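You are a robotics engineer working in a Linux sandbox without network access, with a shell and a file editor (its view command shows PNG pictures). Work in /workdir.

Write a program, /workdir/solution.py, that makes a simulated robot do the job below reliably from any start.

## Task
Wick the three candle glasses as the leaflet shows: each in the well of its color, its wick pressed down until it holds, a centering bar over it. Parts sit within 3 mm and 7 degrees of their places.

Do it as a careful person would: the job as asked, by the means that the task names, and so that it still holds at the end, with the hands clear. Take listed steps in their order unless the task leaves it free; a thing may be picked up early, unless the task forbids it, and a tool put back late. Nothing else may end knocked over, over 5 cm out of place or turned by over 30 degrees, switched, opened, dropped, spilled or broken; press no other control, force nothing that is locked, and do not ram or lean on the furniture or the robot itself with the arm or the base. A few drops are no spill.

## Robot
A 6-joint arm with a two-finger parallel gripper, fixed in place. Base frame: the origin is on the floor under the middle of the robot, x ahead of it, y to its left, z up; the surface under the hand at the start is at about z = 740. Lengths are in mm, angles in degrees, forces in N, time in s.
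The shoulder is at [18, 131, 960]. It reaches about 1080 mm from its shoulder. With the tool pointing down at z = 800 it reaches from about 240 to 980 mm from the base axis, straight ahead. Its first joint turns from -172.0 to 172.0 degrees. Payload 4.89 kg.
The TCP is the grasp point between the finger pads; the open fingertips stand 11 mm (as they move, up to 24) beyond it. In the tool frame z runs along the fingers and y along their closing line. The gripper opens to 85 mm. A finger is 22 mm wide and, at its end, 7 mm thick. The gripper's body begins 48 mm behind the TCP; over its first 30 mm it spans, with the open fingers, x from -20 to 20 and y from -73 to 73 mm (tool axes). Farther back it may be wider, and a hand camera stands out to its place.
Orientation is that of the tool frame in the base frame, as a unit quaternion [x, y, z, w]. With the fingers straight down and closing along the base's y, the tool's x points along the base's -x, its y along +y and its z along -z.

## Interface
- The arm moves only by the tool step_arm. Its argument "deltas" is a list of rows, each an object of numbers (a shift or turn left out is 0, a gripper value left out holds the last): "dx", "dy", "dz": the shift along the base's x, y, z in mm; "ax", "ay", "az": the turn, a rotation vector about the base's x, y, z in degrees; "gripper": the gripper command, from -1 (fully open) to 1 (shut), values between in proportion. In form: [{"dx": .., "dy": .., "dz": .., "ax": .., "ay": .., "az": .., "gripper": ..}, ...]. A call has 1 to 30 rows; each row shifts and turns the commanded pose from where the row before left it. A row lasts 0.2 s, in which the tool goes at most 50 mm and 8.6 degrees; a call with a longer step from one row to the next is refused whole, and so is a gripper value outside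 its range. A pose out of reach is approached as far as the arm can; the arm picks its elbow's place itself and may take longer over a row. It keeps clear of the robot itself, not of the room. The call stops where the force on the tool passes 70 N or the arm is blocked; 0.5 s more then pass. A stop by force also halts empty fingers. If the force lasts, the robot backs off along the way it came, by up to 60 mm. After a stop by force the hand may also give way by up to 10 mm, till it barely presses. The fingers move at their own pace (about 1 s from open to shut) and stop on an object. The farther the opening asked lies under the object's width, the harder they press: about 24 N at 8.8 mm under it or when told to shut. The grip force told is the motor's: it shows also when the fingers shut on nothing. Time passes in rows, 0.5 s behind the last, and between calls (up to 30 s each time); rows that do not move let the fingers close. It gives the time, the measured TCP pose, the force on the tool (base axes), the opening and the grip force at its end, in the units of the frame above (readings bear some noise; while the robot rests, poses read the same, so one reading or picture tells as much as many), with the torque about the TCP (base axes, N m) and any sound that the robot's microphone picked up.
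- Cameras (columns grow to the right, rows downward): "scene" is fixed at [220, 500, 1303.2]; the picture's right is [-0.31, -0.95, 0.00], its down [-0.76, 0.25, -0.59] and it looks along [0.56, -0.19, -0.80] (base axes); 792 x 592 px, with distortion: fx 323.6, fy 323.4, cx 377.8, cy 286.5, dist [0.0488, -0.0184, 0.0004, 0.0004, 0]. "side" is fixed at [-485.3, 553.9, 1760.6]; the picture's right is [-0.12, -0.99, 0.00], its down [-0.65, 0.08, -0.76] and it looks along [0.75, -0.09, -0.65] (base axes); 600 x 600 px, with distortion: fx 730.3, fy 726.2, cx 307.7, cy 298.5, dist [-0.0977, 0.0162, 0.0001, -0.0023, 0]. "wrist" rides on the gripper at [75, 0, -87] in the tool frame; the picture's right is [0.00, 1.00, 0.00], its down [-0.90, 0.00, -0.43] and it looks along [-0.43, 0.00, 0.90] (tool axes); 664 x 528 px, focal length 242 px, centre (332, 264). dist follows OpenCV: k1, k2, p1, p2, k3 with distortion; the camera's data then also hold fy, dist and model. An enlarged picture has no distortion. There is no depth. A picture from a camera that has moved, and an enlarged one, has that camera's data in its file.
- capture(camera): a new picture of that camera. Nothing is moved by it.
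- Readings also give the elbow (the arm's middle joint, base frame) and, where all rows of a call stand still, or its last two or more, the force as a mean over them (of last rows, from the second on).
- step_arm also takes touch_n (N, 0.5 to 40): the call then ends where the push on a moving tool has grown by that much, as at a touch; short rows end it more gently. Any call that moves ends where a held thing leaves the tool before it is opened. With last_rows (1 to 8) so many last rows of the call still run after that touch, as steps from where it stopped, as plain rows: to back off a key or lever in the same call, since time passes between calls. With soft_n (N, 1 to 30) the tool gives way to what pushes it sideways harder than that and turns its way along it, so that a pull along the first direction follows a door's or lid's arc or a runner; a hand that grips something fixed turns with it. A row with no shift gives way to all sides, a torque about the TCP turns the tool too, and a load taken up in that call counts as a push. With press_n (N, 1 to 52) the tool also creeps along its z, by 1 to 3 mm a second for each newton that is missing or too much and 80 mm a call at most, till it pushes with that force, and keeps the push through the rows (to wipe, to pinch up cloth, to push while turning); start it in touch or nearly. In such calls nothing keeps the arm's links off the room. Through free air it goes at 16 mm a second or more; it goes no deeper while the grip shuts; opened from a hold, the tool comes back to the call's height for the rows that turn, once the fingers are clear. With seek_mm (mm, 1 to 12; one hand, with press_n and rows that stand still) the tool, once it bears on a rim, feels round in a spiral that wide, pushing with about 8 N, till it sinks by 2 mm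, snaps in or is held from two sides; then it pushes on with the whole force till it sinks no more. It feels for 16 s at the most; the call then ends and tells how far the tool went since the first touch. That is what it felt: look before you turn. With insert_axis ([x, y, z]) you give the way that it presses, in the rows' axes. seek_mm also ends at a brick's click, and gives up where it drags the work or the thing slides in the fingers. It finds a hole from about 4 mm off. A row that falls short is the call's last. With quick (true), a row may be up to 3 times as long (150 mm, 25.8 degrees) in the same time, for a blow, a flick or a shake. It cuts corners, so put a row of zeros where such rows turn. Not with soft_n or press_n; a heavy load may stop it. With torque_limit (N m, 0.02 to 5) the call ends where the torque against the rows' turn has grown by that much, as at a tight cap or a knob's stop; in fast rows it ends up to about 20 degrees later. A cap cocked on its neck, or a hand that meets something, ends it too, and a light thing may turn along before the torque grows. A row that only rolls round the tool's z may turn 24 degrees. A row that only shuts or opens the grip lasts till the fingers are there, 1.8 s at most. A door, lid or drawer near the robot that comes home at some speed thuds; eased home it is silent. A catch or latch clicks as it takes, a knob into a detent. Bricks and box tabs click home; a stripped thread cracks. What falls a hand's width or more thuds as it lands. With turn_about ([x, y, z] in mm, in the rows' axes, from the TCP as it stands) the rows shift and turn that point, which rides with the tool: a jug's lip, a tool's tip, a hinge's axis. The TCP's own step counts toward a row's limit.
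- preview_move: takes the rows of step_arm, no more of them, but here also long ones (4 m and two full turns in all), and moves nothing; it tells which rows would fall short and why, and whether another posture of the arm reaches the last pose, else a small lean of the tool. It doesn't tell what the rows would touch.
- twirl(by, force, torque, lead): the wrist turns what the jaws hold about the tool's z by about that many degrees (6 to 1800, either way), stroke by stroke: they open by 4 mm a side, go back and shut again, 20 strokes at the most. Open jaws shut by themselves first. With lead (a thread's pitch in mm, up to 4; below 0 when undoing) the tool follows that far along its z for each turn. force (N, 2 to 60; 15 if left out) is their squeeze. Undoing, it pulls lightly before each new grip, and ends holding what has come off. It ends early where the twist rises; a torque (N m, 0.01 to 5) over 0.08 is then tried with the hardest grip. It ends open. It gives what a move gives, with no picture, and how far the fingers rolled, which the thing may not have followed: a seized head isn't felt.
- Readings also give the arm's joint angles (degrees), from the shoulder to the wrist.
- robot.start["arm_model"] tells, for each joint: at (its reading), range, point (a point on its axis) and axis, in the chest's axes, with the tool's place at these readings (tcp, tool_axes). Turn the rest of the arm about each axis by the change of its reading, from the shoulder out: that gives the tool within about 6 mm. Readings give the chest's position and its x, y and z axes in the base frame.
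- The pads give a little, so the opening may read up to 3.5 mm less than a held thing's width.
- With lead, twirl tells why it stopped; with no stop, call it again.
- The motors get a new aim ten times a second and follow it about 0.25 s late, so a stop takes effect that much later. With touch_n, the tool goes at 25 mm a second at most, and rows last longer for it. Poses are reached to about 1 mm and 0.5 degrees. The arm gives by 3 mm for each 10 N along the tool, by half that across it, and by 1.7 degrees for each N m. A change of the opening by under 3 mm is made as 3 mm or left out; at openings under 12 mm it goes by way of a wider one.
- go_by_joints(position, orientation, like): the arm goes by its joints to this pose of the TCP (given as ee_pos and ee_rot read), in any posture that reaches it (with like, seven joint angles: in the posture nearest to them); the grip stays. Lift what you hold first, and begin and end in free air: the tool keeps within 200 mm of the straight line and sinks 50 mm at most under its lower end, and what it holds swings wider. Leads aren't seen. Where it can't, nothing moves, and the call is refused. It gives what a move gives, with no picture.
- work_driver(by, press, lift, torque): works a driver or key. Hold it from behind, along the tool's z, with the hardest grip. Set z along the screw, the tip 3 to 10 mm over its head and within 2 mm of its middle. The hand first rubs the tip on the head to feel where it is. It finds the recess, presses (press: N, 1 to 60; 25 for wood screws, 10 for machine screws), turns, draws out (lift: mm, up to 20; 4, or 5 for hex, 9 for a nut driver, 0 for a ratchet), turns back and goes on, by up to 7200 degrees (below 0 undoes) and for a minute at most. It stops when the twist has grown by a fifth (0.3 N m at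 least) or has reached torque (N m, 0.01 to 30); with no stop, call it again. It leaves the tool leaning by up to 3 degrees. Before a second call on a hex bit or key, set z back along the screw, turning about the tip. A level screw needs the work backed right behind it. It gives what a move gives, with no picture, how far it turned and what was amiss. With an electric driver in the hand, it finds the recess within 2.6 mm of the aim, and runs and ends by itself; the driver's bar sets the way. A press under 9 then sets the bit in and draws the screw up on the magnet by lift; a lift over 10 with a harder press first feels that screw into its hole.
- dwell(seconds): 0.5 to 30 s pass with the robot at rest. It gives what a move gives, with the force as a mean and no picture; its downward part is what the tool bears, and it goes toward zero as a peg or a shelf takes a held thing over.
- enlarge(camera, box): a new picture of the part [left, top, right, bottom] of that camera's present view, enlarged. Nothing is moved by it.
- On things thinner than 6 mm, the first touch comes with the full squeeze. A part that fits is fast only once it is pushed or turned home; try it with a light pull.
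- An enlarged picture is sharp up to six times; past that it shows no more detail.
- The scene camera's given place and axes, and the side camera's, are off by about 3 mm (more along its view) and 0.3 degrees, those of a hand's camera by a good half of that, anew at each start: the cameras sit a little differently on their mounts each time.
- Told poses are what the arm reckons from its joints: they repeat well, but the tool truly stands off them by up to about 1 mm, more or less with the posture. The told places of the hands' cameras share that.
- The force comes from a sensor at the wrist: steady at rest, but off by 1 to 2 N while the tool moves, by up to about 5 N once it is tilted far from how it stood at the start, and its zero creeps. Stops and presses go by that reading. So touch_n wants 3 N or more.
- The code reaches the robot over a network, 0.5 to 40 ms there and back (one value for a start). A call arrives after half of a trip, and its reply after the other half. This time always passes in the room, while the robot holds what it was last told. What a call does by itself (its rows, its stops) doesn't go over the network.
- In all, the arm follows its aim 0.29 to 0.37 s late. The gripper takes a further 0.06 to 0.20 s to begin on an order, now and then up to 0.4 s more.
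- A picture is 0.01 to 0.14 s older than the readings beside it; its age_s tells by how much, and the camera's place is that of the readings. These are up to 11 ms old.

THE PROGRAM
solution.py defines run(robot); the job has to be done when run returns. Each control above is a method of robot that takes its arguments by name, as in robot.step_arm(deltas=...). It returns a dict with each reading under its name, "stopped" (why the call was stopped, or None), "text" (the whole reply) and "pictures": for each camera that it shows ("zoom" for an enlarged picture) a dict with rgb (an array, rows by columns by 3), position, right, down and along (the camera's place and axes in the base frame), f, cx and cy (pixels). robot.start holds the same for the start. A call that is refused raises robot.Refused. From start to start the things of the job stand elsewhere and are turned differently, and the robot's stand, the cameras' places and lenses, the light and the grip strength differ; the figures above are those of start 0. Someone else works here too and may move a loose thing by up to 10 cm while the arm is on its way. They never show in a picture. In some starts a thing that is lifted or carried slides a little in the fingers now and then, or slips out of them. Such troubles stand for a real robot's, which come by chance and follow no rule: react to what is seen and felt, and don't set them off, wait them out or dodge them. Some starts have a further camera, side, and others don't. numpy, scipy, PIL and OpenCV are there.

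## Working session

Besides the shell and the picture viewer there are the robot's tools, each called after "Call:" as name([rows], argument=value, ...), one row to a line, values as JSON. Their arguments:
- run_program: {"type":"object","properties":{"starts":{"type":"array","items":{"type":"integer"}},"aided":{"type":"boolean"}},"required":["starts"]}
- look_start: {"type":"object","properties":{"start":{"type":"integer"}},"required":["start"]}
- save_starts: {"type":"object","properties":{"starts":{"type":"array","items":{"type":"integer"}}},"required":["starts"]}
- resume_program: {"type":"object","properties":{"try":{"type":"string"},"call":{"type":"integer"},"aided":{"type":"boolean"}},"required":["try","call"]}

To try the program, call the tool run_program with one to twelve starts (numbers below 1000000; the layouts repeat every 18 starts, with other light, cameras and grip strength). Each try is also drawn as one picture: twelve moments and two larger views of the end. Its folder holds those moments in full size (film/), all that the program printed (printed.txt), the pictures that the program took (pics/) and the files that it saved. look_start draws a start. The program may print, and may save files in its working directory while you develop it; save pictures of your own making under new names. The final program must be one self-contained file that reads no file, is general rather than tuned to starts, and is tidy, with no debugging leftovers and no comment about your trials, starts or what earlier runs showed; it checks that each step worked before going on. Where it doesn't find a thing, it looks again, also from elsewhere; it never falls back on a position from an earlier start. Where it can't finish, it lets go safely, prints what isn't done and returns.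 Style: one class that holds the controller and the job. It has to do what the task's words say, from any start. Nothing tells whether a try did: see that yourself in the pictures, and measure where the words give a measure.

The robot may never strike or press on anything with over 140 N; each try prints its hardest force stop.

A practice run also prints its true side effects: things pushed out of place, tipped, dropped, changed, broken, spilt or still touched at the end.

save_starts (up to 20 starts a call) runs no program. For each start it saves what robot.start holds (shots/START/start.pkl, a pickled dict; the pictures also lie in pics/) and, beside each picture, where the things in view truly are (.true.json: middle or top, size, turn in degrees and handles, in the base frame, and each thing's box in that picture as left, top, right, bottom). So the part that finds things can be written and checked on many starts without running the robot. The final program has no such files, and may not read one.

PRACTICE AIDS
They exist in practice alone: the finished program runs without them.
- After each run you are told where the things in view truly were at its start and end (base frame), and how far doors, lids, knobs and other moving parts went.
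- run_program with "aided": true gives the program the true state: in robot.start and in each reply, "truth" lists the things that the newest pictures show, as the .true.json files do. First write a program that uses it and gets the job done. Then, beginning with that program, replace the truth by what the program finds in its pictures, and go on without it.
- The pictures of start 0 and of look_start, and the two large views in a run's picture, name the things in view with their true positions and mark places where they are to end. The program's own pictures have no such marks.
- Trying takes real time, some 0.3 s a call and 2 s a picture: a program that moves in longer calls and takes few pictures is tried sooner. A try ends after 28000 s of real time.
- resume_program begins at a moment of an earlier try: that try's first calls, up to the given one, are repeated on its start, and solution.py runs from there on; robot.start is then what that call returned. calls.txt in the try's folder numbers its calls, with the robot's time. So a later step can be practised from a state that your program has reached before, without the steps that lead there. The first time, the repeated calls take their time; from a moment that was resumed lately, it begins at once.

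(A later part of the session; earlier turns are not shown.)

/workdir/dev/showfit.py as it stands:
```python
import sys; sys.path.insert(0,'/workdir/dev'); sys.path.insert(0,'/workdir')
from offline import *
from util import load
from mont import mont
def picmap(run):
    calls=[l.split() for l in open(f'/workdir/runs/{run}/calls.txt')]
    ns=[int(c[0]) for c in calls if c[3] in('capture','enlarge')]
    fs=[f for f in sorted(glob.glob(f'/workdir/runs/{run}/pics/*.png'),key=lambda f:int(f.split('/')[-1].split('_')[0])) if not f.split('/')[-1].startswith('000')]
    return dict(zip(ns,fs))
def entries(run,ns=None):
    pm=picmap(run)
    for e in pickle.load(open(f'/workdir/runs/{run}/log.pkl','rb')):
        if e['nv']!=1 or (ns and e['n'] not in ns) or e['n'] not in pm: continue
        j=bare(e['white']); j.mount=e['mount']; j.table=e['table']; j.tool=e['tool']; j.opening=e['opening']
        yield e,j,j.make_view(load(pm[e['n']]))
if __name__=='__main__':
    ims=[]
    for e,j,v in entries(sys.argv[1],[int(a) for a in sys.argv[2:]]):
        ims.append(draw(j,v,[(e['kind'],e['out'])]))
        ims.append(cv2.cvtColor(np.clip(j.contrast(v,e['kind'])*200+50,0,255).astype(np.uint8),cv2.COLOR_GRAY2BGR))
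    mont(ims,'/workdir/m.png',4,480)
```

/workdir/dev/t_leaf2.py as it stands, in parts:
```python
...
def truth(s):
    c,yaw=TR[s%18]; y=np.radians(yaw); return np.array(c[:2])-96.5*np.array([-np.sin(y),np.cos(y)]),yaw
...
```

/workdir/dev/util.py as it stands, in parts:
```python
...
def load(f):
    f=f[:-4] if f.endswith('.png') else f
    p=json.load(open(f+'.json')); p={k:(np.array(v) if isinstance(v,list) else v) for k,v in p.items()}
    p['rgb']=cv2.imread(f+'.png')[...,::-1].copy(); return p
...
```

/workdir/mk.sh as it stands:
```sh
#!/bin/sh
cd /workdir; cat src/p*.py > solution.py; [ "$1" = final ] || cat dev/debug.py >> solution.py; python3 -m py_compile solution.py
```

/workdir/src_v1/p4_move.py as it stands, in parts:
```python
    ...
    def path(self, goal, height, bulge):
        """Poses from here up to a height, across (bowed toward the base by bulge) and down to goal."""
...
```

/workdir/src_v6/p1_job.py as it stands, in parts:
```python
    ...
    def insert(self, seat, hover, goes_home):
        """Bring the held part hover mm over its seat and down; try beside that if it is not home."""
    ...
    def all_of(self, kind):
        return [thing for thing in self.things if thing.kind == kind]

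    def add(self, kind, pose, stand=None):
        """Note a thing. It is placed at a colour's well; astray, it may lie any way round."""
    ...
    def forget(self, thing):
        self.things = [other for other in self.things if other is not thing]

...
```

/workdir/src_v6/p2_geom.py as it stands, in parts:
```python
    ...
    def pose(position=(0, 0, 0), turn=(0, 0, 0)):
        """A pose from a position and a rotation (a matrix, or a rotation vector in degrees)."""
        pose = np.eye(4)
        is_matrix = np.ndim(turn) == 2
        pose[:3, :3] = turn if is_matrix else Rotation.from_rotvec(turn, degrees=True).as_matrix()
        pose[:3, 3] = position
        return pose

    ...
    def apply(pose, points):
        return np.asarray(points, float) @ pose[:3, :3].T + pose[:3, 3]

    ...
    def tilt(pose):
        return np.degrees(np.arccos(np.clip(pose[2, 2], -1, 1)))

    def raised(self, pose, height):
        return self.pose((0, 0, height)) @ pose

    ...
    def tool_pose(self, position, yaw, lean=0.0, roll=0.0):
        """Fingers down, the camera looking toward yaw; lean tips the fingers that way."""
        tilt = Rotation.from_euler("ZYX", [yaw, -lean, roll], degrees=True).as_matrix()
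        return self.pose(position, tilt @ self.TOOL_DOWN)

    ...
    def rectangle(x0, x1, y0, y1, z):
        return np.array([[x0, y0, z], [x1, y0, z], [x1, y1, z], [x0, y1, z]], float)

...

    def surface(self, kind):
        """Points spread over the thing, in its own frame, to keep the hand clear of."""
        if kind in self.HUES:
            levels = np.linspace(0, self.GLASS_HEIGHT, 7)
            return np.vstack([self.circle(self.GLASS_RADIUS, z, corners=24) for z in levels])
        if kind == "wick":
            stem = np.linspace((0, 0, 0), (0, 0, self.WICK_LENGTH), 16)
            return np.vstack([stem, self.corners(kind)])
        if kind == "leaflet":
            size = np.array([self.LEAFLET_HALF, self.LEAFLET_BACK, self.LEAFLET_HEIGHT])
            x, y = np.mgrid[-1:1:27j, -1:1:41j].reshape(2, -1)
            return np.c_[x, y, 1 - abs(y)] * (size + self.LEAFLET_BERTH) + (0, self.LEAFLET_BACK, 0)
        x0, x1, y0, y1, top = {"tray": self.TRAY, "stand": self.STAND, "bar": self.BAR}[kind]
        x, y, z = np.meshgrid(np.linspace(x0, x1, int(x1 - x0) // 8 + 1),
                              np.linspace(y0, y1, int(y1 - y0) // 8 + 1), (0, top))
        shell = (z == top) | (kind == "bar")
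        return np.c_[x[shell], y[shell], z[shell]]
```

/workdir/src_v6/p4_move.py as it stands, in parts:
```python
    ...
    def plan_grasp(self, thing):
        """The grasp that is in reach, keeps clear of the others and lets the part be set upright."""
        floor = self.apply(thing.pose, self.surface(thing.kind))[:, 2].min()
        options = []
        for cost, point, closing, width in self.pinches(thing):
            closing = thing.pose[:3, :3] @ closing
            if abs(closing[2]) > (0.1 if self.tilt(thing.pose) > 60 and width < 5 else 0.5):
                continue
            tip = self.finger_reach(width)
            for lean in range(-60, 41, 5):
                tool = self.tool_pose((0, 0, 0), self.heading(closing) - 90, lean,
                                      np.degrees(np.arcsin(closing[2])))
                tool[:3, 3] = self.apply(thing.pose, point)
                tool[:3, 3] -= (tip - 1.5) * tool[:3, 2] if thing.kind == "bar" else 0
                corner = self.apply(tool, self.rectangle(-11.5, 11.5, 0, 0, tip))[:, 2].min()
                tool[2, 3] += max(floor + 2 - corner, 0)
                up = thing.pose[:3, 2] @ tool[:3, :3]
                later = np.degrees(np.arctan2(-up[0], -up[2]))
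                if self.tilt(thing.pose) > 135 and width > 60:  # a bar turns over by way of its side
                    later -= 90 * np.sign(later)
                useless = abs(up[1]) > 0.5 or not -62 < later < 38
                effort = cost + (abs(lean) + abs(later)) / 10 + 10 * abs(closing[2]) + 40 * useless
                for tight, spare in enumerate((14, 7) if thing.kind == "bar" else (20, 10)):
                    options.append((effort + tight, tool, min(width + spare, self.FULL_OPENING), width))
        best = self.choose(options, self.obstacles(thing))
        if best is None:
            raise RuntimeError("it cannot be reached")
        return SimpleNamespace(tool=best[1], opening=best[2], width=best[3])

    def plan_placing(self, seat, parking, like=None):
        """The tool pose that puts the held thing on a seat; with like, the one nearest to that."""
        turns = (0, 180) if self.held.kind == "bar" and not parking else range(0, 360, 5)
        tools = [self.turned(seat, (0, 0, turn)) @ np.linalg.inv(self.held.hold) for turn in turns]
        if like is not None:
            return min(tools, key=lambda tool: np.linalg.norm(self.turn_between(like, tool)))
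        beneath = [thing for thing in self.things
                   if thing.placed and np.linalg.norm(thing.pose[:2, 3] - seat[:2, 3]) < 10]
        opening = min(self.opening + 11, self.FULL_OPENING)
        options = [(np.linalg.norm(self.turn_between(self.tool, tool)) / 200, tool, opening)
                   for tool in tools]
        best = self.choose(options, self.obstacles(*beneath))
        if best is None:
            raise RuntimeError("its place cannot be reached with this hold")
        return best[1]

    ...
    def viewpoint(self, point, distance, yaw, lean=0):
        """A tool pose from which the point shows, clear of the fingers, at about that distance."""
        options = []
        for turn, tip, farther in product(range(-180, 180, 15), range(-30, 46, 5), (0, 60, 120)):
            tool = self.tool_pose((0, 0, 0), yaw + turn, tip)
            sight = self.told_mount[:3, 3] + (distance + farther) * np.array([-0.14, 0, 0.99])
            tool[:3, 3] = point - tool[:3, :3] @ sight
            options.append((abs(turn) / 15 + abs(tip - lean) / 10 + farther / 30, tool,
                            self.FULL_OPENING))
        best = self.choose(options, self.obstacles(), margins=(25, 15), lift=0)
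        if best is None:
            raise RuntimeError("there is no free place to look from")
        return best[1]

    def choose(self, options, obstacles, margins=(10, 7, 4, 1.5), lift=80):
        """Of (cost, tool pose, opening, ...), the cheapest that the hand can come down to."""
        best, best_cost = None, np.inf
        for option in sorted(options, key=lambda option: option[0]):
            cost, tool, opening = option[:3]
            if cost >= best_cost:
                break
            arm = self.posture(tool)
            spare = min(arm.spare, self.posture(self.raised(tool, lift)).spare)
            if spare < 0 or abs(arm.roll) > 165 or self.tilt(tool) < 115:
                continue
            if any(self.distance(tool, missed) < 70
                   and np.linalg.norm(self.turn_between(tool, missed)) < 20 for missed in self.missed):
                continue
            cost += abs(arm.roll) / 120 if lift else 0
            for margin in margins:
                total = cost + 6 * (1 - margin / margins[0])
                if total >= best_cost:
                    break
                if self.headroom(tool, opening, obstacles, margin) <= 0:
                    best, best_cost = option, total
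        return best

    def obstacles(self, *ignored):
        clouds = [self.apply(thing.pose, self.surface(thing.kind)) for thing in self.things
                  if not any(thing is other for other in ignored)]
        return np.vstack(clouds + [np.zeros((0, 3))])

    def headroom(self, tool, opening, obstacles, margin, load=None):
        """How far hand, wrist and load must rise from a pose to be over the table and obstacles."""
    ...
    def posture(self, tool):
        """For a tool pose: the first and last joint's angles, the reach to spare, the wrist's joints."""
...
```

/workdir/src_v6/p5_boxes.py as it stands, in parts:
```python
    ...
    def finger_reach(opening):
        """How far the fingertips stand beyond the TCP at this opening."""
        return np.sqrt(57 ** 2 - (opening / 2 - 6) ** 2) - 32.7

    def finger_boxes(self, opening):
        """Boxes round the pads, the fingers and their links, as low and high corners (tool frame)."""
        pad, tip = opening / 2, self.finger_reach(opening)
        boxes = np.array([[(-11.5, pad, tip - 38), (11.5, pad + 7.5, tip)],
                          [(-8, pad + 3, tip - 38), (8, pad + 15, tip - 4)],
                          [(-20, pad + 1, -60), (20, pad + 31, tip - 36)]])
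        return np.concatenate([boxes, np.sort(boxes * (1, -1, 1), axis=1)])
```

```bash
cd /workdir && cat dev/t_leaf.py | head -40; python3 - <<'E'
import json
d=json.load(open('/workdir/shots/2018/pics/000_scene.true.json'))
print(type(d), d if isinstance(d,list) else d.keys())
print(json.dumps(d)[:2500])
E
python3 dev/t_leaf2.py 039
```

```text
import sys; sys.path.insert(0,'/workdir/dev')
from showfit import *
def setup(d):
    fs=[f for f in sorted(glob.glob(d+'/pics/*.png'),key=lambda f:int(f.split('/')[-1].split('_')[0])) if 'scene' not in f and 'side' not in f]
    k=[i for i,f in enumerate(fs) if 'zoom' in f][0]
    j=bare(); j.table_outline=None
    j.take_white(view_of(j,load(fs[0])))
    V=[view_of(j,load(f)) for f in (fs[2:5] if 'start109' in d or 'start410' in d else fs[k-3:k])]
    pose=j.match_tray(V,j.tool)
    j.tray=j.add('tray',pose); j.outline_table(V)
    return j,V,k
if __name__=='__main__':
  ims=[]
  for run in sys.argv[1:]:
    for d in sorted(glob.glob('/workdir/runs/'+run+'*')):
        j,V,k=setup(d)
        S=j.search(V,'leaflet',j.tray.pose,600,3)
        F=[j.fit_on_table(V,'leaflet',p,(16,10,6,3)) for _,p in S]
        print(d[-13:],k,'tray',j.tray.pose[:2,3].round(),' '.join('%.2f/%.2f%s %.0f'%(s[0],f[1],f[0][:2,3].round().astype(int),j.heading(f[0][:,0])) for s,f in zip(S,F)))
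        ims+=[draw(j,V[1],[('leaflet',f[0]) for f in F]),cv2.cvtColor((j.colours(V[1])['leaflet']*255).astype(np.uint8),cv2.COLOR_GRAY2BGR)]
  mont(ims,'/workdir/m.png',2 if len(ims)<5 else 6,660 if len(ims)<5 else 330)
<class 'dict'> dict_keys(['time_s', 'things'])
{"time_s": 0.0, "things": [{"name": "yellow candle glass", "centre": [666.0, 612.0, 773.0], "size": [54.0, 54.0, 66.0], "yaw": 122.0, "tilt": 0, "foot_top_z": [740.0, 806.0], "box": [247, 276, 286, 314]}, {"name": "green candle glass", "centre": [418.0, 626.0, 773.0], "size": [54.0, 54.0, 66.0], "yaw": -93.0, "tilt": 0, "foot_top_z": [740.0, 806.0], "box": [360, 361, 393, 395]}, {"name": "blue candle glass", "centre": [363.0, 726.0, 773.0], "size": [54.0, 54.0, 66.0], "yaw": 92.0, "tilt": 0, "foot_top_z": [740.0, 806.0], "box": [353, 431, 388, 472]}, {"name": "centering bar", "centre": [637.0, 389.0, 747.0], "size": [80.0, 18.0, 14.0], "yaw": -33.0, "tilt": 0, "foot_top_z": [740.0, 754.0], "box": [339, 197, 362, 236]}, {"name": "centering bar", "centre": [796.0, 150.0, 747.0], "size": [80.0, 18.0, 14.0], "yaw": -119.0, "tilt": 0, "foot_top_z": [740.0, 754.0], "box": [334, 85, 370, 108]}, {"name": "centering bar", "centre": [910.0, 525.0, 747.0], "size": [80.0, 18.0, 14.0], "yaw": 35.0, "tilt": 0, "foot_top_z": [740.0, 754.0], "box": [179, 193, 222, 206]}, {"name": "candle wick", "centre": [794.0, 394.0, 801.0], "size": [20.0, 20.0, 111.0], "yaw": -42.0, "tilt": 0, "foot_top_z": [746.0, 857.0], "box": [272, 147, 291, 182]}, {"name": "candle wick", "centre": [839.0, 354.0, 801.0], "size": [20.0, 20.0, 111.0], "yaw": -42.0, "tilt": 0, "foot_top_z": [746.0, 857.0], "box": [266, 119, 285, 157]}, {"name": "candle wick", "centre": [883.0, 314.0, 801.0], "size": [20.0, 20.0, 111.0], "yaw": -42.0, "tilt": 0, "foot_top_z":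 [746.0, 857.0], "box": [260, 92, 279, 133]}]}
039_start2016 L 0 score 1.63 err [2. 2.] 1.0 true 1.62  | fit 0.68 [0. 6.] 0.4  | fit 0.68 [0. 6.] 0.4
039_start2017 L 1 score 1.68 err [7. 3.] 0.9 true 1.63  | fit 0.68 [5. 6.] -0.1  | fit 0.68 [5. 6.] -0.1
039_start2018 L 2 score 1.78 err [1. 0.] -0.3 true 1.78  | fit 0.58 [2. 4.] 0.1  | fit 0.58 [2. 4.] 0.1
039_start2019 L 3 score 2.13 err [-4. -1.] -0.6 true 2.10  | fit 0.63 [-2.  2.] -0.3  | fit 0.63 [-2.  2.] -0.3
039_start2020 L 4 score 2.04 err [ 8. -3.] 1.5 true 1.99  | fit 0.49 [5. 6.] 0.6  | fit 0.49 [5. 6.] 0.6
039_start2021 L 5 score 1.91 err [ 1. -3.] 1.0 true 1.90  | fit 0.63 [-0.  4.] 0.0  | fit 0.63 [-0.  4.] 0.0
039_start2022 L 6 score 1.87 err [-4.  6.] 0.8 true 1.81  | fit 0.62 [-4.  6.] -0.2  | fit 0.62 [-4.  6.] -0.2
039_start2024 L 8 score 1.98 err [-2. -3.] -1.5 true 1.96  | fit 0.66 [2. 2.] -0.5  | fit 0.66 [2. 2.] -0.5
039_start2041 L 7 score 2.26 err [9. 5.] 2.8 true 2.18  | fit 0.27 [ 7. 11.] 2.7  | fit 0.27 [ 7. 11.] 2.8
039_start2047 L 13 score 2.03 err [1. 0.] -0.2 true 2.02  | fit 0.66 [1. 3.] -0.2  | fit 0.66 [1. 3.] -0.2
```

```bash
cd /workdir && cat > dev/t_reach2.py <<'E'
import sys; sys.path.insert(0,'/workdir/dev')
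from t_leaf2 import *
def world(n):
    st=pickle.load(open(f'/workdir/shots/{n}/start.pkl','rb'))
    class R: start=st
    return CW(R)
def scene(n,bar,err=(0,0,0)):
    j=world(n); foot,yaw=truth(n)
    L=j.add('leaflet',j.pose((*foot,740),(0,0,yaw))@j.pose((err[0],err[1],0),(0,0,err[2])))
    b=j.add('bar',j.pose((*bar[:2],740),(0,0,bar[2]))); return j,L,b
if __name__=='__main__':
  for n,bar in ((2018,(910,525,35)),(2024,(954,351,-157)),(2016,(927,460,-167))):
    if n==2016: n=0
    for berth in ((14,8,8),(8,5,5),(0,0,0)):
        CW.LEAFLET_BERTH=berth
        j,L,b=scene(n,bar)
        if berth[0]==14: print(n,'base',j.base,'bar in leaflet frame',j.apply(np.linalg.inv(L.pose),j.apply(b.pose,[[-40,0,0],[0,0,0],[40,0,0]])).round())
        try:
            g=j.plan_grasp(b); ob=j.obstacles(b)
            ok=[m for m in (20,15,10,7,4,1.5,0) if j.headroom(g.tool,g.opening,ob,m)<=0]
            print(berth,'lean %.0f'%(180-j.tilt(g.tool)),'at',j.apply(np.linalg.inv(b.pose),g.tool[:3,3]),'open',g.opening,'margin',ok[:1],'spare %.0f'%j.posture(g.tool).spare)
        except RuntimeError as e: print(berth,e)
E
python3 dev/t_reach2.py
```

```text
2018 base [59.9  0. ] bar in leaflet frame [[239.  -6.   0.]
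 [246.  33.   0.]
 [254.  72.   0.]]
(14, 8, 8) it cannot be reached
(8, 5, 5) it cannot be reached
(0, 0, 0) lean 15 at [-37.88  -0.    28.95] open 25 margin [1.5] spare 15
2024 base [60.  0.] bar in leaflet frame [[307.  88.   0.]
 [292.  51.   0.]
 [277.  13.   0.]]
(14, 8, 8) lean 35 at [45.03 -0.   28.44] open 25 margin [1.5] spare 123
(8, 5, 5) lean 30 at [43.36 -0.   28.73] open 32 margin [1.5] spare 109
(0, 0, 0) lean 35 at [45.03 -0.   28.44] open 32 margin [7] spare 123
0 base [60.1 -0.1] bar in leaflet frame [[337.  12.   0.]
 [316. -22.   0.]
 [295. -57.   0.]]
(14, 8, 8) lean 20 at [ 7.77 -0.   28.69] open 32 margin [20] spare 17
(8, 5, 5) lean 20 at [ 7.77 -0.   28.69] open 32 margin [20] spare 17
(0, 0, 0) lean 20 at [ 7.77 -0.   28.69] open 32 margin [20] spare 17
```

```bash
cd /workdir && cat > dev/t_reach3.py <<'E'
import sys; sys.path.insert(0,'/workdir/dev')
from t_reach2 import *
from scipy.spatial import cKDTree
def gaps(j,tool,opening,ob):
    "true distance of every box to the obstacles, along the way up 80 mm"
    out=[]
    names=['pad','fing','link','pad-','fing-','link-','palm','body','cam','flange']
    boxes=np.concatenate([j.finger_boxes(opening),j.HAND_BOXES])
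    for nm,(lo,hi) in zip(names,boxes):
        d=min(np.linalg.norm(np.maximum(np.maximum(lo-l,l-hi),0),axis=1).min() for l in [j.apply(np.linalg.inv(j.raised(tool,h)),ob) for h in (0,20,40,80)])
        out.append((d,nm))
    for nm,c in zip(('wrist','bend','fore'),j.posture(tool).joints):
        out.append((np.linalg.norm(np.maximum(abs(ob-c)-58,0),axis=1).min(),nm))
    return min(out)
CW.LEAFLET_BERTH=(0,0,0)
for n,bar,sgn in ((2018,(910,525,35),1),(2024,(954,351,-157),-1)):
  j,L,b=scene(n,bar)
  size=np.array([210,134,265]); x,y=np.mgrid[-1:1:85j,-1:1:161j].reshape(2,-1)
  ob=j.apply(L.pose,np.c_[x,y,1-abs(y)]*size+(0,134,0))
  for flip in (0,180):
    print(n,'flip',flip)
    for lean in (range(0,50,5) if not flip else range(-65,0,5)):
        row=[]
        for off in (0,-12,-24,-32,-36):
            tip=j.finger_reach(18)
            t=j.tool_pose((0,0,0),bar[2]+(sgn<0)*180+flip,lean); t[:3,3]=j.apply(b.pose,(sgn*off,0,7))-(tip-1.5)*t[:3,2]
            corner=j.apply(t,j.rectangle(-11.5,11.5,0,0,tip))[:,2].min(); t[2,3]+=max(742-corner,0)
            d,nm=gaps(j,t,25,ob); a=j.posture(t)
            row.append('%3.0f %-6s'%(d,nm))
        print('%4d'%lean,*row,'spare %.0f roll %.0f table %.0f'%(a.spare,a.roll,-j.headroom(t,25,np.zeros((0,3)),1)))
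E
python3 dev/t_reach3.py
```

```text
2018 flip 0
   0   0 body     0 body     0 body     0 body     0 body   spare -48 roll -11 table 5
   5   0 body     0 body     0 body     0 link     0 link   spare -25 roll -12 table 4
  10   0 body     0 body     0 link     1 link     3 fing   spare -2 roll -12 table 3
  15   0 body     0 link     0 link     3 fing     3 fing   spare 19 roll -12 table 2
  20   0 link     0 link     0 link     3 fing     3 fing   spare 39 roll -12 table 1
  25   0 link     0 link     3 fing     3 fing     3 fing   spare 57 roll -12 table 1
  30   0 link     0 link     3 fing     3 fing     3 fing   spare 74 roll -12 table 1
  35   0 link     0 link     3 fing     3 fing     4 fing   spare 88 roll -11 table 1
  40   0 link     3 link     3 fing     3 fing     4 fing   spare 99 roll -11 table 1
  45   0 link     4 fing     3 fing     3 fing     4 fing   spare 108 roll -10 table -5
2018 flip 180
 -65   3 link-    3 fing-    3 fing-    3 fing-    6 fing-  spare 114 roll 173 table -24
 -60   2 link-    4 fing-    3 fing-    4 fing-    6 fing-  spare 118 roll 172 table 0
 -55   1 link-    4 fing-    3 fing-    4 fing-    6 fing-  spare 118 roll 171 table 1
 -50   0 link-    4 fing-    3 fing-    4 fing-    5 fing-  spare 115 roll 171 table 1
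 -45   0 link-    4 fing-    3 fing-    3 fing-    4 fing-  spare 108 roll 170 table 1
 -40   0 link-    3 link-    3 fing-    3 fing-    4 fing-  spare 99 roll 169 table 1
 -35   0 link-    0 link-    3 fing-    3 fing-    4 fing-  spare 88 roll 169 table 1
 -30   0 link-    0 link-    3 fing-    3 fing-    3 fing-  spare 74 roll 168 table 1
 -25   0 link-    0 link-    3 fing-    3 fing-    3 fing-  spare 57 roll 168 table 1
 -20   0 link-    0 link-    0 link-    3 fing-    3 fing-  spare 39 roll 168 table 1
 -15   0 body     0 link-    0 link-    3 fing-    3 fing-  spare 19 roll 168 table 2
 -10   0 body     0 body     0 link-    1 link-    3 fing-  spare -2 roll 168 table 3
  -5   0 body     0 body     0 body     0 link-    0 link-  spare -25 roll 168 table 4
2024 flip 0
   0   2 palm     0 palm     0 palm     0 palm     0 palm   spare -9 roll -10 table 5
   5   0 palm     0 palm     0 palm     0 palm     0 palm   spare 14 roll -10 table 4
  10   0 palm     0 palm     0 palm     0 palm     0 palm   spare 37 roll -10 table 3
  15   0 palm     0 palm     0 palm     0 palm     0 palm   spare 58 roll -10 table 2
  20   0 palm     0 palm     0 palm     0 palm     0 palm   spare 78 roll -10 table 1
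  25   0 palm     0 palm     0 palm     0 palm     1 palm   spare 97 roll -10 table 1
  30   0 palm     0 palm     0 palm     3 palm     6 palm   spare 113 roll -10 table 1
  35   0 palm     0 palm     1 palm     7 palm    11 palm   spare 127 roll -10 table 1
  40   0 palm     0 palm     5 palm    12 palm    15 palm   spare 139 roll -9 table 1
  45   0 palm     0 palm     9 palm    16 palm    18 link   spare 147 roll -9 table -5
2024 flip 180
 -65   0 palm     7 palm    16 link-   15 link-   15 link-  spare 152 roll 174 table -24
 -60   0 palm     8 palm    16 link-   16 link-   16 link-  spare 156 roll 173 table 0
 -55   0 palm     6 palm    16 palm    16 link-   17 link-  spare 156 roll 172 table 1
 -50   0 palm     3 palm    13 palm    17 link-   18 link-  spare 153 roll 172 table 1
 -45   0 palm     0 palm     9 palm    16 palm    18 link-  spare 147 roll 171 table 1
 -40   0 palm     0 palm     5 palm    12 palm    15 palm   spare 139 roll 171 table 1
 -35   0 palm     0 palm     1 palm     7 palm    11 palm   spare 127 roll 170 table 1
 -30   0 palm     0 palm     0 palm     3 palm     6 palm   spare 113 roll 170 table 1
 -25   0 palm     0 palm     0 palm     0 palm     1 palm   spare 97 roll 170 table 1
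 -20   0 palm     0 palm     0 palm     0 palm     0 palm   spare 78 roll 170 table 1
 -15   0 palm     0 palm     0 palm     0 palm     0 palm   spare 58 roll 170 table 2
 -10   0 palm     0 palm     0 palm     0 palm     0 palm   spare 37 roll 170 table 3
  -5   0 palm     0 palm     0 palm     0 palm     0 palm   spare 14 roll 170 table 4
```

```bash
cd /workdir && cp -r src src_v7 && python3 - <<'E'
import re
def sub(f,a,b):
    s=open(f).read(); assert s.count(a)==1,(f,a,s.count(a)); open(f,'w').write(s.replace(a,b))
sub('src/p2_geom.py','''    def surface(self, kind):
        """Points spread over the thing, in its own frame, to keep the hand clear of."""''','''    def surface(self, kind, berth=1):
        """Points spread over the thing, in its own frame, to keep the hand clear of."""''')
sub('src/p2_geom.py','''            size = np.array([self.LEAFLET_HALF, self.LEAFLET_BACK, self.LEAFLET_HEIGHT])
            x, y = np.mgrid[-1:1:27j, -1:1:41j].reshape(2, -1)
            return np.c_[x, y, 1 - abs(y)] * (size + self.LEAFLET_BERTH) + (0, self.LEAFLET_BACK, 0)
''','''            size = berth * np.array(self.LEAFLET_BERTH)
            size = size + (self.LEAFLET_HALF, self.LEAFLET_BACK, self.LEAFLET_HEIGHT)
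            x, y = np.mgrid[-1:1:27j, -1:1:41j].reshape(2, -1)
            return np.c_[x, y, 1 - abs(y)] * size + (0, self.LEAFLET_BACK, 0)
''')
sub('src/p4_move.py','best = self.choose(options, self.obstacles(thing))','best = self.choose(options, [thing])')
sub('src/p4_move.py','best = self.choose(options, self.obstacles(*beneath))','best = self.choose(options, beneath)')
sub('src/p4_move.py','best = self.choose(options, self.obstacles(), margins=(25, 15), lift=0)','best = self.cheapest(options, self.obstacles(), margins=(15, 25), lift=0)')
sub('src/p4_move.py','''    def choose(self, options, obstacles, margins=(10, 7, 4, 1.5), lift=80):
        """Of (cost''','''    def choose(self, options, ignored):
        """The best option. The leaflet's berth is given up only as far as there is no way round it.

        The last resort lies within the doubt about the leaflet's place.
        """
        for berth in np.linspace(1, -1, 9):
            best = self.cheapest(options, self.obstacles(ignored, berth))
            if best is not None:
                return best
        return None

    def cheapest(self, options, obstacles, margins=(1.5, 4, 7, 10), lift=80):
        """Of (cost''')
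sub('src/p4_move.py','''                total = cost + 6 * (1 - margin / margins[0])
                if total >= best_cost:
                    break
                if self.headroom(tool, opening, obstacles, margin) <= 0:
                    best, best_cost = option, total
''','''                total = cost + 6 * (1 - margin / margins[-1])
                if total < best_cost:
                    if self.headroom(tool, opening, obstacles, margin) > 0:
                        break
                    best, best_cost = option, total
''')
sub('src/p4_move.py','''    def obstacles(self, *ignored):
        clouds = [self.apply(thing.pose, self.surface(thing.kind)) for thing in self.things''','''    def obstacles(self, ignored=(), berth=1):
        clouds = [self.apply(thing.pose, self.surface(thing.kind, berth)) for thing in self.things''')
E
grep -n "obstacles(" src/*.py
cat > dev/t_reach4.py <<'E'
import sys,os; sys.path.insert(0,'/workdir/dev')
os.environ['OMP_NUM_THREADS']='1'; os.environ['OPENBLAS_NUM_THREADS']='1'
from t_reach2 import *
from multiprocessing import Pool
GREEN={0:(587,587),1:(551,551),2:(622,551),3:(516,445),4:(410,552),5:(551,552),6:(517,516),7:(552,551),8:(552,481),13:(551,411)}
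def layout(k):
    T={}
    for d in glob.glob('/workdir/shots/*'):
        if int(os.path.basename(d))%18!=k: continue
        for f in glob.glob(d+'/pics/*.true.json'):
            for t in json.load(open(f))['things']: T[(t['name'],tuple(t['centre']))]=t
        n=int(os.path.basename(d))
    return n,list(T.values())
def true_gap(j,tool,opening,ob):
    boxes=np.concatenate([j.finger_boxes(opening),j.HAND_BOXES]); best=1e9
    for h in (0,15,30,60):
        l=j.apply(np.linalg.inv(j.raised(tool,h)),ob)
        for lo,hi in boxes:
            e=np.maximum(lo-l,l-hi); d=np.where(e.max(1)>0,np.linalg.norm(np.maximum(e,0),axis=1),e.max(1)); best=min(best,d.min())
    return best
def trial(a):
    k,seed=a; rng=np.random.default_rng(seed); n,T=layout(k); j=world(n); foot,yaw=truth(n)
    TL=j.pose((*foot,740),(0,0,yaw)); err=rng.normal(0,(5.5,4,1.3))
    j.add('leaflet',TL@j.pose((*err[:2],0),(0,0,err[2])))
    x,y=np.mgrid[-1:1:85j,-1:1:161j].reshape(2,-1); ob=j.apply(TL,np.c_[x,y,1-abs(y)]*(210,134,265)+(0,134,0))
    if k in GREEN: j.tray=j.add('tray',j.pose((*GREEN[k],740),(0,0,-45)))
    def P(t): return j.pose((*(t['centre'][:2]+rng.normal(0,1,2)),740),(0,0,t['yaw']+rng.normal(0,1)))
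    W=[t for t in T if t['name']=='candle wick']
    j.add('stand',P(dict(centre=np.mean([w['centre'] for w in W],0),yaw=W[0]['yaw'])))
    for t in T:
        if 'glass' in t['name']: j.add(t['name'].split()[0],P(t))
        if 'bar' in t['name']: j.add('bar',P(t))
    out=[]
    for kind in ('yellow','green','blue','wick','bar'):
        for th in sorted(j.all_of(kind),key=lambda t:np.linalg.norm(t.pose[:2,3]-j.all_of('green')[0].pose[:2,3]) if j.all_of('green') else np.linalg.norm(t.pose[:2,3]-GREEN.get(k,(550,500)))):
            used=[]; o=CW.obstacles
            j.obstacles=lambda ig=(),berth=1:(used.append(berth),o(j,ig,berth))[1]
            t0=time.process_time()
            try: g=j.plan_grasp(th); out.append((k,kind,tuple((th.pose[:2,3]/10).round()*10),used[-1],true_gap(j,g.tool,g.opening,ob),time.process_time()-t0,180-j.tilt(g.tool),err))
            except RuntimeError: out.append((k,kind,tuple(th.pose[:2,3].round()),-9,np.nan,time.process_time()-t0,0,err))
            j.forget(th)
    return out
if __name__=='__main__':
    N=int(sys.argv[1]); ks=[int(a) for a in sys.argv[2:]] or range(18)
    with Pool(os.cpu_count()) as p: R=p.map(trial,[(k,s) for k in ks for s in range(N)])
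    for k in ks:
        r=[x for o in R for x in o if x[0]==k]
        print('L',k,'n',len(r)//N,'fail',sum(x[3]==-9 for x in r),'berth<1',sum(x[3]<1 for x in r),'min berth',min(x[3] for x in r),'true gap min %.1f'%np.nanmin([x[4] for x in r]),'gap<0:',sum(x[4]<0 for x in r),'cpu max %.1f'%max(x[5] for x in r))
        if len(ks)<5:
            for x in r:
                if x[3]<1 or x[4]<3: print('   ',x[1],x[2],'berth',x[3],'gap %.1f'%x[4],'lean %.0f'%x[6],'err',x[7])
E
nproc; time python3 dev/t_reach4.py 12
```

```text
src/p3_see.py:271:        cells = ((self.obstacles(thing, *glasses) - origin) / cell).round().astype(int)
src/p4_move.py:67:        others = self.obstacles()[::5, :2]
src/p4_move.py:91:        best = self.cheapest(options, self.obstacles(), margins=(15, 25), lift=0)
src/p4_move.py:102:            best = self.cheapest(options, self.obstacles(ignored, berth))
src/p4_move.py:130:    def obstacles(self, ignored=(), berth=1):
src/p4_move.py:217:        obstacles, widest, load = self.obstacles(), max(self.opening, opening), self.held
2
L 0 n 12 fail 0 berth<1 0 min berth 1.0 true gap min 42.0 gap<0: 0 cpu max 0.6
L 1 n 13 fail 0 berth<1 0 min berth 1.0 true gap min 29.7 gap<0: 0 cpu max 0.5
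L 2 n 11 fail 0 berth<1 24 min berth -1.0 true gap min -7.0 gap<0: 8 cpu max 2.3
L 3 n 12 fail 0 berth<1 0 min berth 1.0 true gap min 52.1 gap<0: 0 cpu max 0.5
L 4 n 11 fail 0 berth<1 0 min berth 1.0 true gap min 37.1 gap<0: 0 cpu max 0.7
L 5 n 12 fail 0 berth<1 0 min berth 1.0 true gap min 27.9 gap<0: 0 cpu max 0.6
L 6 n 13 fail 0 berth<1 0 min berth 1.0 true gap min 35.7 gap<0: 0 cpu max 0.5
L 7 n 11 fail 0 berth<1 0 min berth 1.0 true gap min 17.6 gap<0: 0 cpu max 0.4
L 8 n 12 fail 0 berth<1 7 min berth -0.5 true gap min -2.1 gap<0: 3 cpu max 1.7
L 9 n 12 fail 0 berth<1 0 min berth 1.0 true gap min 20.2 gap<0: 0 cpu max 0.4
L 10 n 13 fail 0 berth<1 0 min berth 1.0 true gap min 54.1 gap<0: 0 cpu max 0.4
L 11 n 11 fail 0 berth<1 0 min berth 1.0 true gap min 66.3 gap<0: 0 cpu max 0.3
L 12 n 9 fail 0 berth<1 0 min berth 1.0 true gap min 52.1 gap<0: 0 cpu max 0.2
L 13 n 9 fail 0 berth<1 0 min berth 1.0 true gap min 25.7 gap<0: 0 cpu max 0.2
L 14 n 9 fail 0 berth<1 0 min berth 1.0 true gap min 62.8 gap<0: 0 cpu max 0.2
L 15 n 11 fail 0 berth<1 0 min berth 1.0 true gap min 45.6 gap<0: 0 cpu max 0.4
L 16 n 10 fail 0 berth<1 0 min berth 1.0 true gap min 56.6 gap<0: 0 cpu max 0.3
L 17 n 11 fail 0 berth<1 0 min berth 1.0 true gap min 35.9 gap<0: 0 cpu max 0.3
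real	3m55.719s
user	7m19.026s
sys	0m0.973s
```

```bash
cd /workdir && sed -i 's/self.obstacles(thing, \*glasses)/self.obstacles([thing, *glasses])/' src/p3_see.py && sed -n 255,276p src/p3_see.py && grep -n "obstacles(" src/*.py dev/debug.py dev/inject.py; time python3 dev/t_reach4.py 16 2 8
```

```text
        printed = [self.apply(self.tray.pose, self.rectangle(left, right, front - 4, self.LABEL[3], top))]
        printed += [self.apply(sheet.pose, self.corners("leaflet")) for sheet in self.all_of("leaflet")]
        votes = np.ones(shape)
        for view in views:
            if thing.kind == "wick":
                image = self.thin_lines(view, np.linalg.norm(view.told[:3, 3] - middle))
            else:
                image = self.colours(view)[thing.kind]
            plain = view.free.copy()
            for points in printed:
                self.blank(view, plain, points)
            image = image * (0.2 * view.free + 0.8 * plain)
            layers = [self.top_view(view, image, cell * level, origin, cell, shape[0])
                      for level in range(shape[2])]
            votes *= 0.15 + np.concatenate(layers).T
        glasses = [other for other in self.things if other.kind in self.HUES]
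        cells = ((self.obstacles([thing, *glasses]) - origin) / cell).round().astype(int)
        taken = np.zeros(shape, bool)
        taken[tuple(cells[((cells >= 0) & (cells < shape)).all(1)].T)] = True
        return votes * ~ndimage.maximum_filter(taken, 5)

    def search_space(self, views, thing, centre, radius):
src/p3_see.py:271:        cells = ((self.obstacles([thing, *glasses]) - origin) / cell).round().astype(int)
src/p4_move.py:67:        others = self.obstacles()[::5, :2]
src/p4_move.py:91:        best = self.cheapest(options, self.obstacles(), margins=(15, 25), lift=0)
src/p4_move.py:102:            best = self.cheapest(options, self.obstacles(ignored, berth))
src/p4_move.py:130:    def obstacles(self, ignored=(), berth=1):
src/p4_move.py:217:        obstacles, widest, load = self.obstacles(), max(self.opening, opening), self.held
dev/inject.py:32:            s.move(s.raised(s.aim, min(0, s.table + rng.uniform(15, 35) - s.lowest(s.aim, thing), s.headroom(s.aim, 85, s.obstacles(), 10) * 0 if False else 0) if s.part != 'bar' else 0))
L 2 n 11 fail 0 berth<1 32 min berth -1.0 true gap min -7.0 gap<0: 10 cpu max 2.3
    bar (np.float64(910.0), np.float64(530.0)) berth 0.0 gap -0.8 lean 35 err [ 0.69 -0.53  0.83]
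    bar (np.float64(910.0), np.float64(520.0)) berth 0.25 gap -0.1 lean 35 err [ 0.69 -0.53  0.83]
    bar (np.float64(910.0), np.float64(530.0)) berth 0.25 gap 2.2 lean 35 err [1.9  3.29 0.43]
    bar (np.float64(910.0), np.float64(530.0)) berth 0.25 gap -0.6 lean 35 err [1.9  3.29 0.43]
    bar (np.float64(910.0), np.float64(520.0)) berth -0.25 gap 1.7 lean 15 err [ 1.04 -2.09 -0.54]
    bar (np.float64(910.0), np.float64(530.0)) berth 0.0 gap 3.0 lean 15 err [ 1.04 -2.09 -0.54]
    bar (np.float64(910.0), np.float64(530.0)) berth -0.75 gap 2.8 lean 15 err [ 11.23 -10.22   0.54]
    bar (np.float64(910.0), np.float64(530.0)) berth -0.75 gap 1.9 lean 15 err [ 11.23 -10.22   0.54]
    bar (np.float64(910.0), np.float64(530.0)) berth 0.5 gap -2.4 lean 35 err [-3.58 -0.7   2.16]
    bar (np.float64(910.0), np.float64(530.0)) berth 0.5 gap -2.0 lean 30 err [-3.58 -0.7   2.16]
    bar (np.float64(910.0), np.float64(530.0)) berth 0.25 gap 2.7 lean 20 err [-4.41 -5.3  -0.32]
    bar (np.float64(910.0), np.float64(520.0)) berth 0.25 gap 3.0 lean 20 err [-4.41 -5.3  -0.32]
    bar (np.float64(910.0), np.float64(530.0)) berth -0.5 gap 0.9 lean 15 err [ 5.79  7.11 -3.32]
    bar (np.float64(910.0), np.float64(530.0)) berth -0.5 gap 2.6 lean 15 err [ 5.79  7.11 -3.32]
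    bar (np.float64(910.0), np.float64(530.0)) berth -0.25 gap -1.3 lean 15 err [ 0.01  1.19 -0.36]
    bar (np.float64(910.0), np.float64(520.0)) berth 0.25 gap 1.3 lean 35 err [ 0.01  1.19 -0.36]
    bar (np.float64(910.0), np.float64(520.0)) berth 0.75 gap 4.9 lean 30 err [-9.56 -5.35 -1.77]
    bar (np.float64(910.0), np.float64(520.0)) berth 0.75 gap 4.8 lean 30 err [-9.56 -5.35 -1.77]
    bar (np.float64(910.0), np.float64(530.0)) berth -1.0 gap -7.0 lean 20 err [-4.42  0.97 -2.15]
    bar (np.float64(910.0), np.float64(520.0)) berth 0.5 gap 5.7 lean 20 err [-4.42  0.97 -2.15]
    bar (np.float64(910.0), np.float64(520.0)) berth 0.5 gap 3.3 lean 30 err [-6.07 -2.9  -1.02]
    bar (np.float64(910.0), np.float64(530.0)) berth 0.25 gap 2.3 lean 20 err [-6.07 -2.9  -1.02]
    bar (np.float64(910.0), np.float64(530.0)) berth 0.5 gap 1.4 lean 15 err [0.19 5.44 1.59]
    bar (np.float64(910.0), np.float64(520.0)) berth 0.5 gap -0.5 lean 15 err [0.19 5.44 1.59]
    bar (np.float64(910.0), np.float64(530.0)) berth 0.25 gap -2.7 lean 30 err [-0.04  4.18  0.96]
    bar (np.float64(910.0), np.float64(520.0)) berth 0.5 gap 3.3 lean 30 err [-0.04  4.18  0.96]
    bar (np.float64(910.0), np.float64(530.0)) berth -0.75 gap 2.5 lean 15 err [ 10.05 -12.31   1.25]
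    bar (np.float64(910.0), np.float64(520.0)) berth -0.75 gap 3.3 lean 15 err [ 10.05 -12.31   1.25]
    bar (np.float64(910.0), np.float64(530.0)) berth -0.75 gap -2.5 lean 20 err [ 3.83 -3.92 -2.05]
    bar (np.float64(910.0), np.float64(520.0)) berth -0.25 gap 3.5 lean 20 err [ 3.83 -3.92 -2.05]
    bar (np.float64(910.0), np.float64(530.0)) berth 0.5 gap 2.3 lean 15 err [-7.87 -3.75  0.51]
    bar (np.float64(910.0), np.float64(530.0)) berth 0.5 gap 1.0 lean 30 err [-7.87 -3.75  0.51]
L 8 n 12 fail 0 berth<1 10 min berth -0.5 true gap min -2.1 gap<0: 3 cpu max 1.8
    bar (np.float64(950.0), np.float64(350.0)) berth -0.5 gap 7.1 lean 35 err [ 11.23 -10.22   0.54]
    bar (np.float64(950.0), np.float64(350.0)) berth 1.0 gap -0.5 lean 25 err [-3.58 -0.7   2.16]
    bar (np.float64(950.0), np.float64(350.0)) berth 0.5 gap 7.0 lean 35 err [-4.41 -5.3  -0.32]
    bar (np.float64(950.0), np.float64(350.0)) berth 0.0 gap 5.1 lean 35 err [ 5.79  7.11 -3.32]
    bar (np.float64(950.0), np.float64(350.0)) berth 0.75 gap 6.6 lean 35 err [ 0.01  1.19 -0.36]
    bar (np.float64(950.0), np.float64(350.0)) berth 0.25 gap -2.1 lean 15 err [-9.56 -5.35 -1.77]
    bar (np.float64(950.0), np.float64(350.0)) berth 0.0 gap -0.2 lean 20 err [-4.42  0.97 -2.15]
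    bar (np.float64(950.0), np.float64(350.0)) berth 0.25 gap 0.6 lean 20 err [-6.07 -2.9  -1.02]
    bar (np.float64(950.0), np.float64(350.0)) berth 1.0 gap 1.6 lean 30 err [0.19 5.44 1.59]
    bar (np.float64(960.0), np.float64(350.0)) berth -0.25 gap 8.4 lean 35 err [ 10.05 -12.31   1.25]
    bar (np.float64(950.0), np.float64(350.0)) berth 0.0 gap 11.4 lean 35 err [ 3.83 -3.92 -2.05]
    bar (np.float64(950.0), np.float64(350.0)) berth 0.5 gap 1.6 lean 20 err [-7.87 -3.75  0.51]
real	0m57.989s
user	1m45.703s
sys	0m0.380s
```

```bash
cd /workdir && ./mk.sh final && diff final_v2.py solution.py; python3 -m pyflakes solution.py 2>&1 | head; awk 'length>112' solution.py | wc -l; python3 -c "print([(n,n%18) for n in (2036,2054,2072,2090,2042,2060)])"
```

```text
552c552
<     def surface(self, kind):
---
>     def surface(self, kind, berth=1):
561c561,562
<             size = np.array([self.LEAFLET_HALF, self.LEAFLET_BACK, self.LEAFLET_HEIGHT])
---
>             size = berth * np.array(self.LEAFLET_BERTH)
>             size = size + (self.LEAFLET_HALF, self.LEAFLET_BACK, self.LEAFLET_HEIGHT)
563c564
<             return np.c_[x, y, 1 - abs(y)] * (size + self.LEAFLET_BERTH) + (0, self.LEAFLET_BACK, 0)
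---
>             return np.c_[x, y, 1 - abs(y)] * size + (0, self.LEAFLET_BACK, 0)
840c841
<         cells = ((self.obstacles(thing, *glasses) - origin) / cell).round().astype(int)
---
>         cells = ((self.obstacles([thing, *glasses]) - origin) / cell).round().astype(int)
1139c1140
<         best = self.choose(options, self.obstacles(thing))
---
>         best = self.choose(options, [thing])
1155c1156
<         best = self.choose(options, self.obstacles(*beneath))
---
>         best = self.choose(options, beneath)
1187c1188
<         best = self.choose(options, self.obstacles(), margins=(25, 15), lift=0)
---
>         best = self.cheapest(options, self.obstacles(), margins=(15, 25), lift=0)
1192c1193,1204
<     def choose(self, options, obstacles, margins=(10, 7, 4, 1.5), lift=80):
---
>     def choose(self, options, ignored):
>         """The best option. The leaflet's berth is given up only as far as there is no way round it.
> 
>         The last resort lies within the doubt about the leaflet's place.
>         """
>         for berth in np.linspace(1, -1, 9):
>             best = self.cheapest(options, self.obstacles(ignored, berth))
>             if best is not None:
>                 return best
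>         return None
> 
>     def cheapest(self, options, obstacles, margins=(1.5, 4, 7, 10), lift=80):
1208,1211c1220,1223
<                 total = cost + 6 * (1 - margin / margins[0])
<                 if total >= best_cost:
<                     break
<                 if self.headroom(tool, opening, obstacles, margin) <= 0:
---
>                 total = cost + 6 * (1 - margin / margins[-1])
>                 if total < best_cost:
>                     if self.headroom(tool, opening, obstacles, margin) > 0:
>                         break
1215,1216c1227,1228
<     def obstacles(self, *ignored):
<         clouds = [self.apply(thing.pose, self.surface(thing.kind)) for thing in self.things
---
>     def obstacles(self, ignored=(), berth=1):
>         clouds = [self.apply(thing.pose, self.surface(thing.kind, berth)) for thing in self.things
python3.13: No module named pyflakes
0
[(2036, 2), (2054, 2), (2072, 2), (2090, 2), (2042, 8), (2060, 8)]
```

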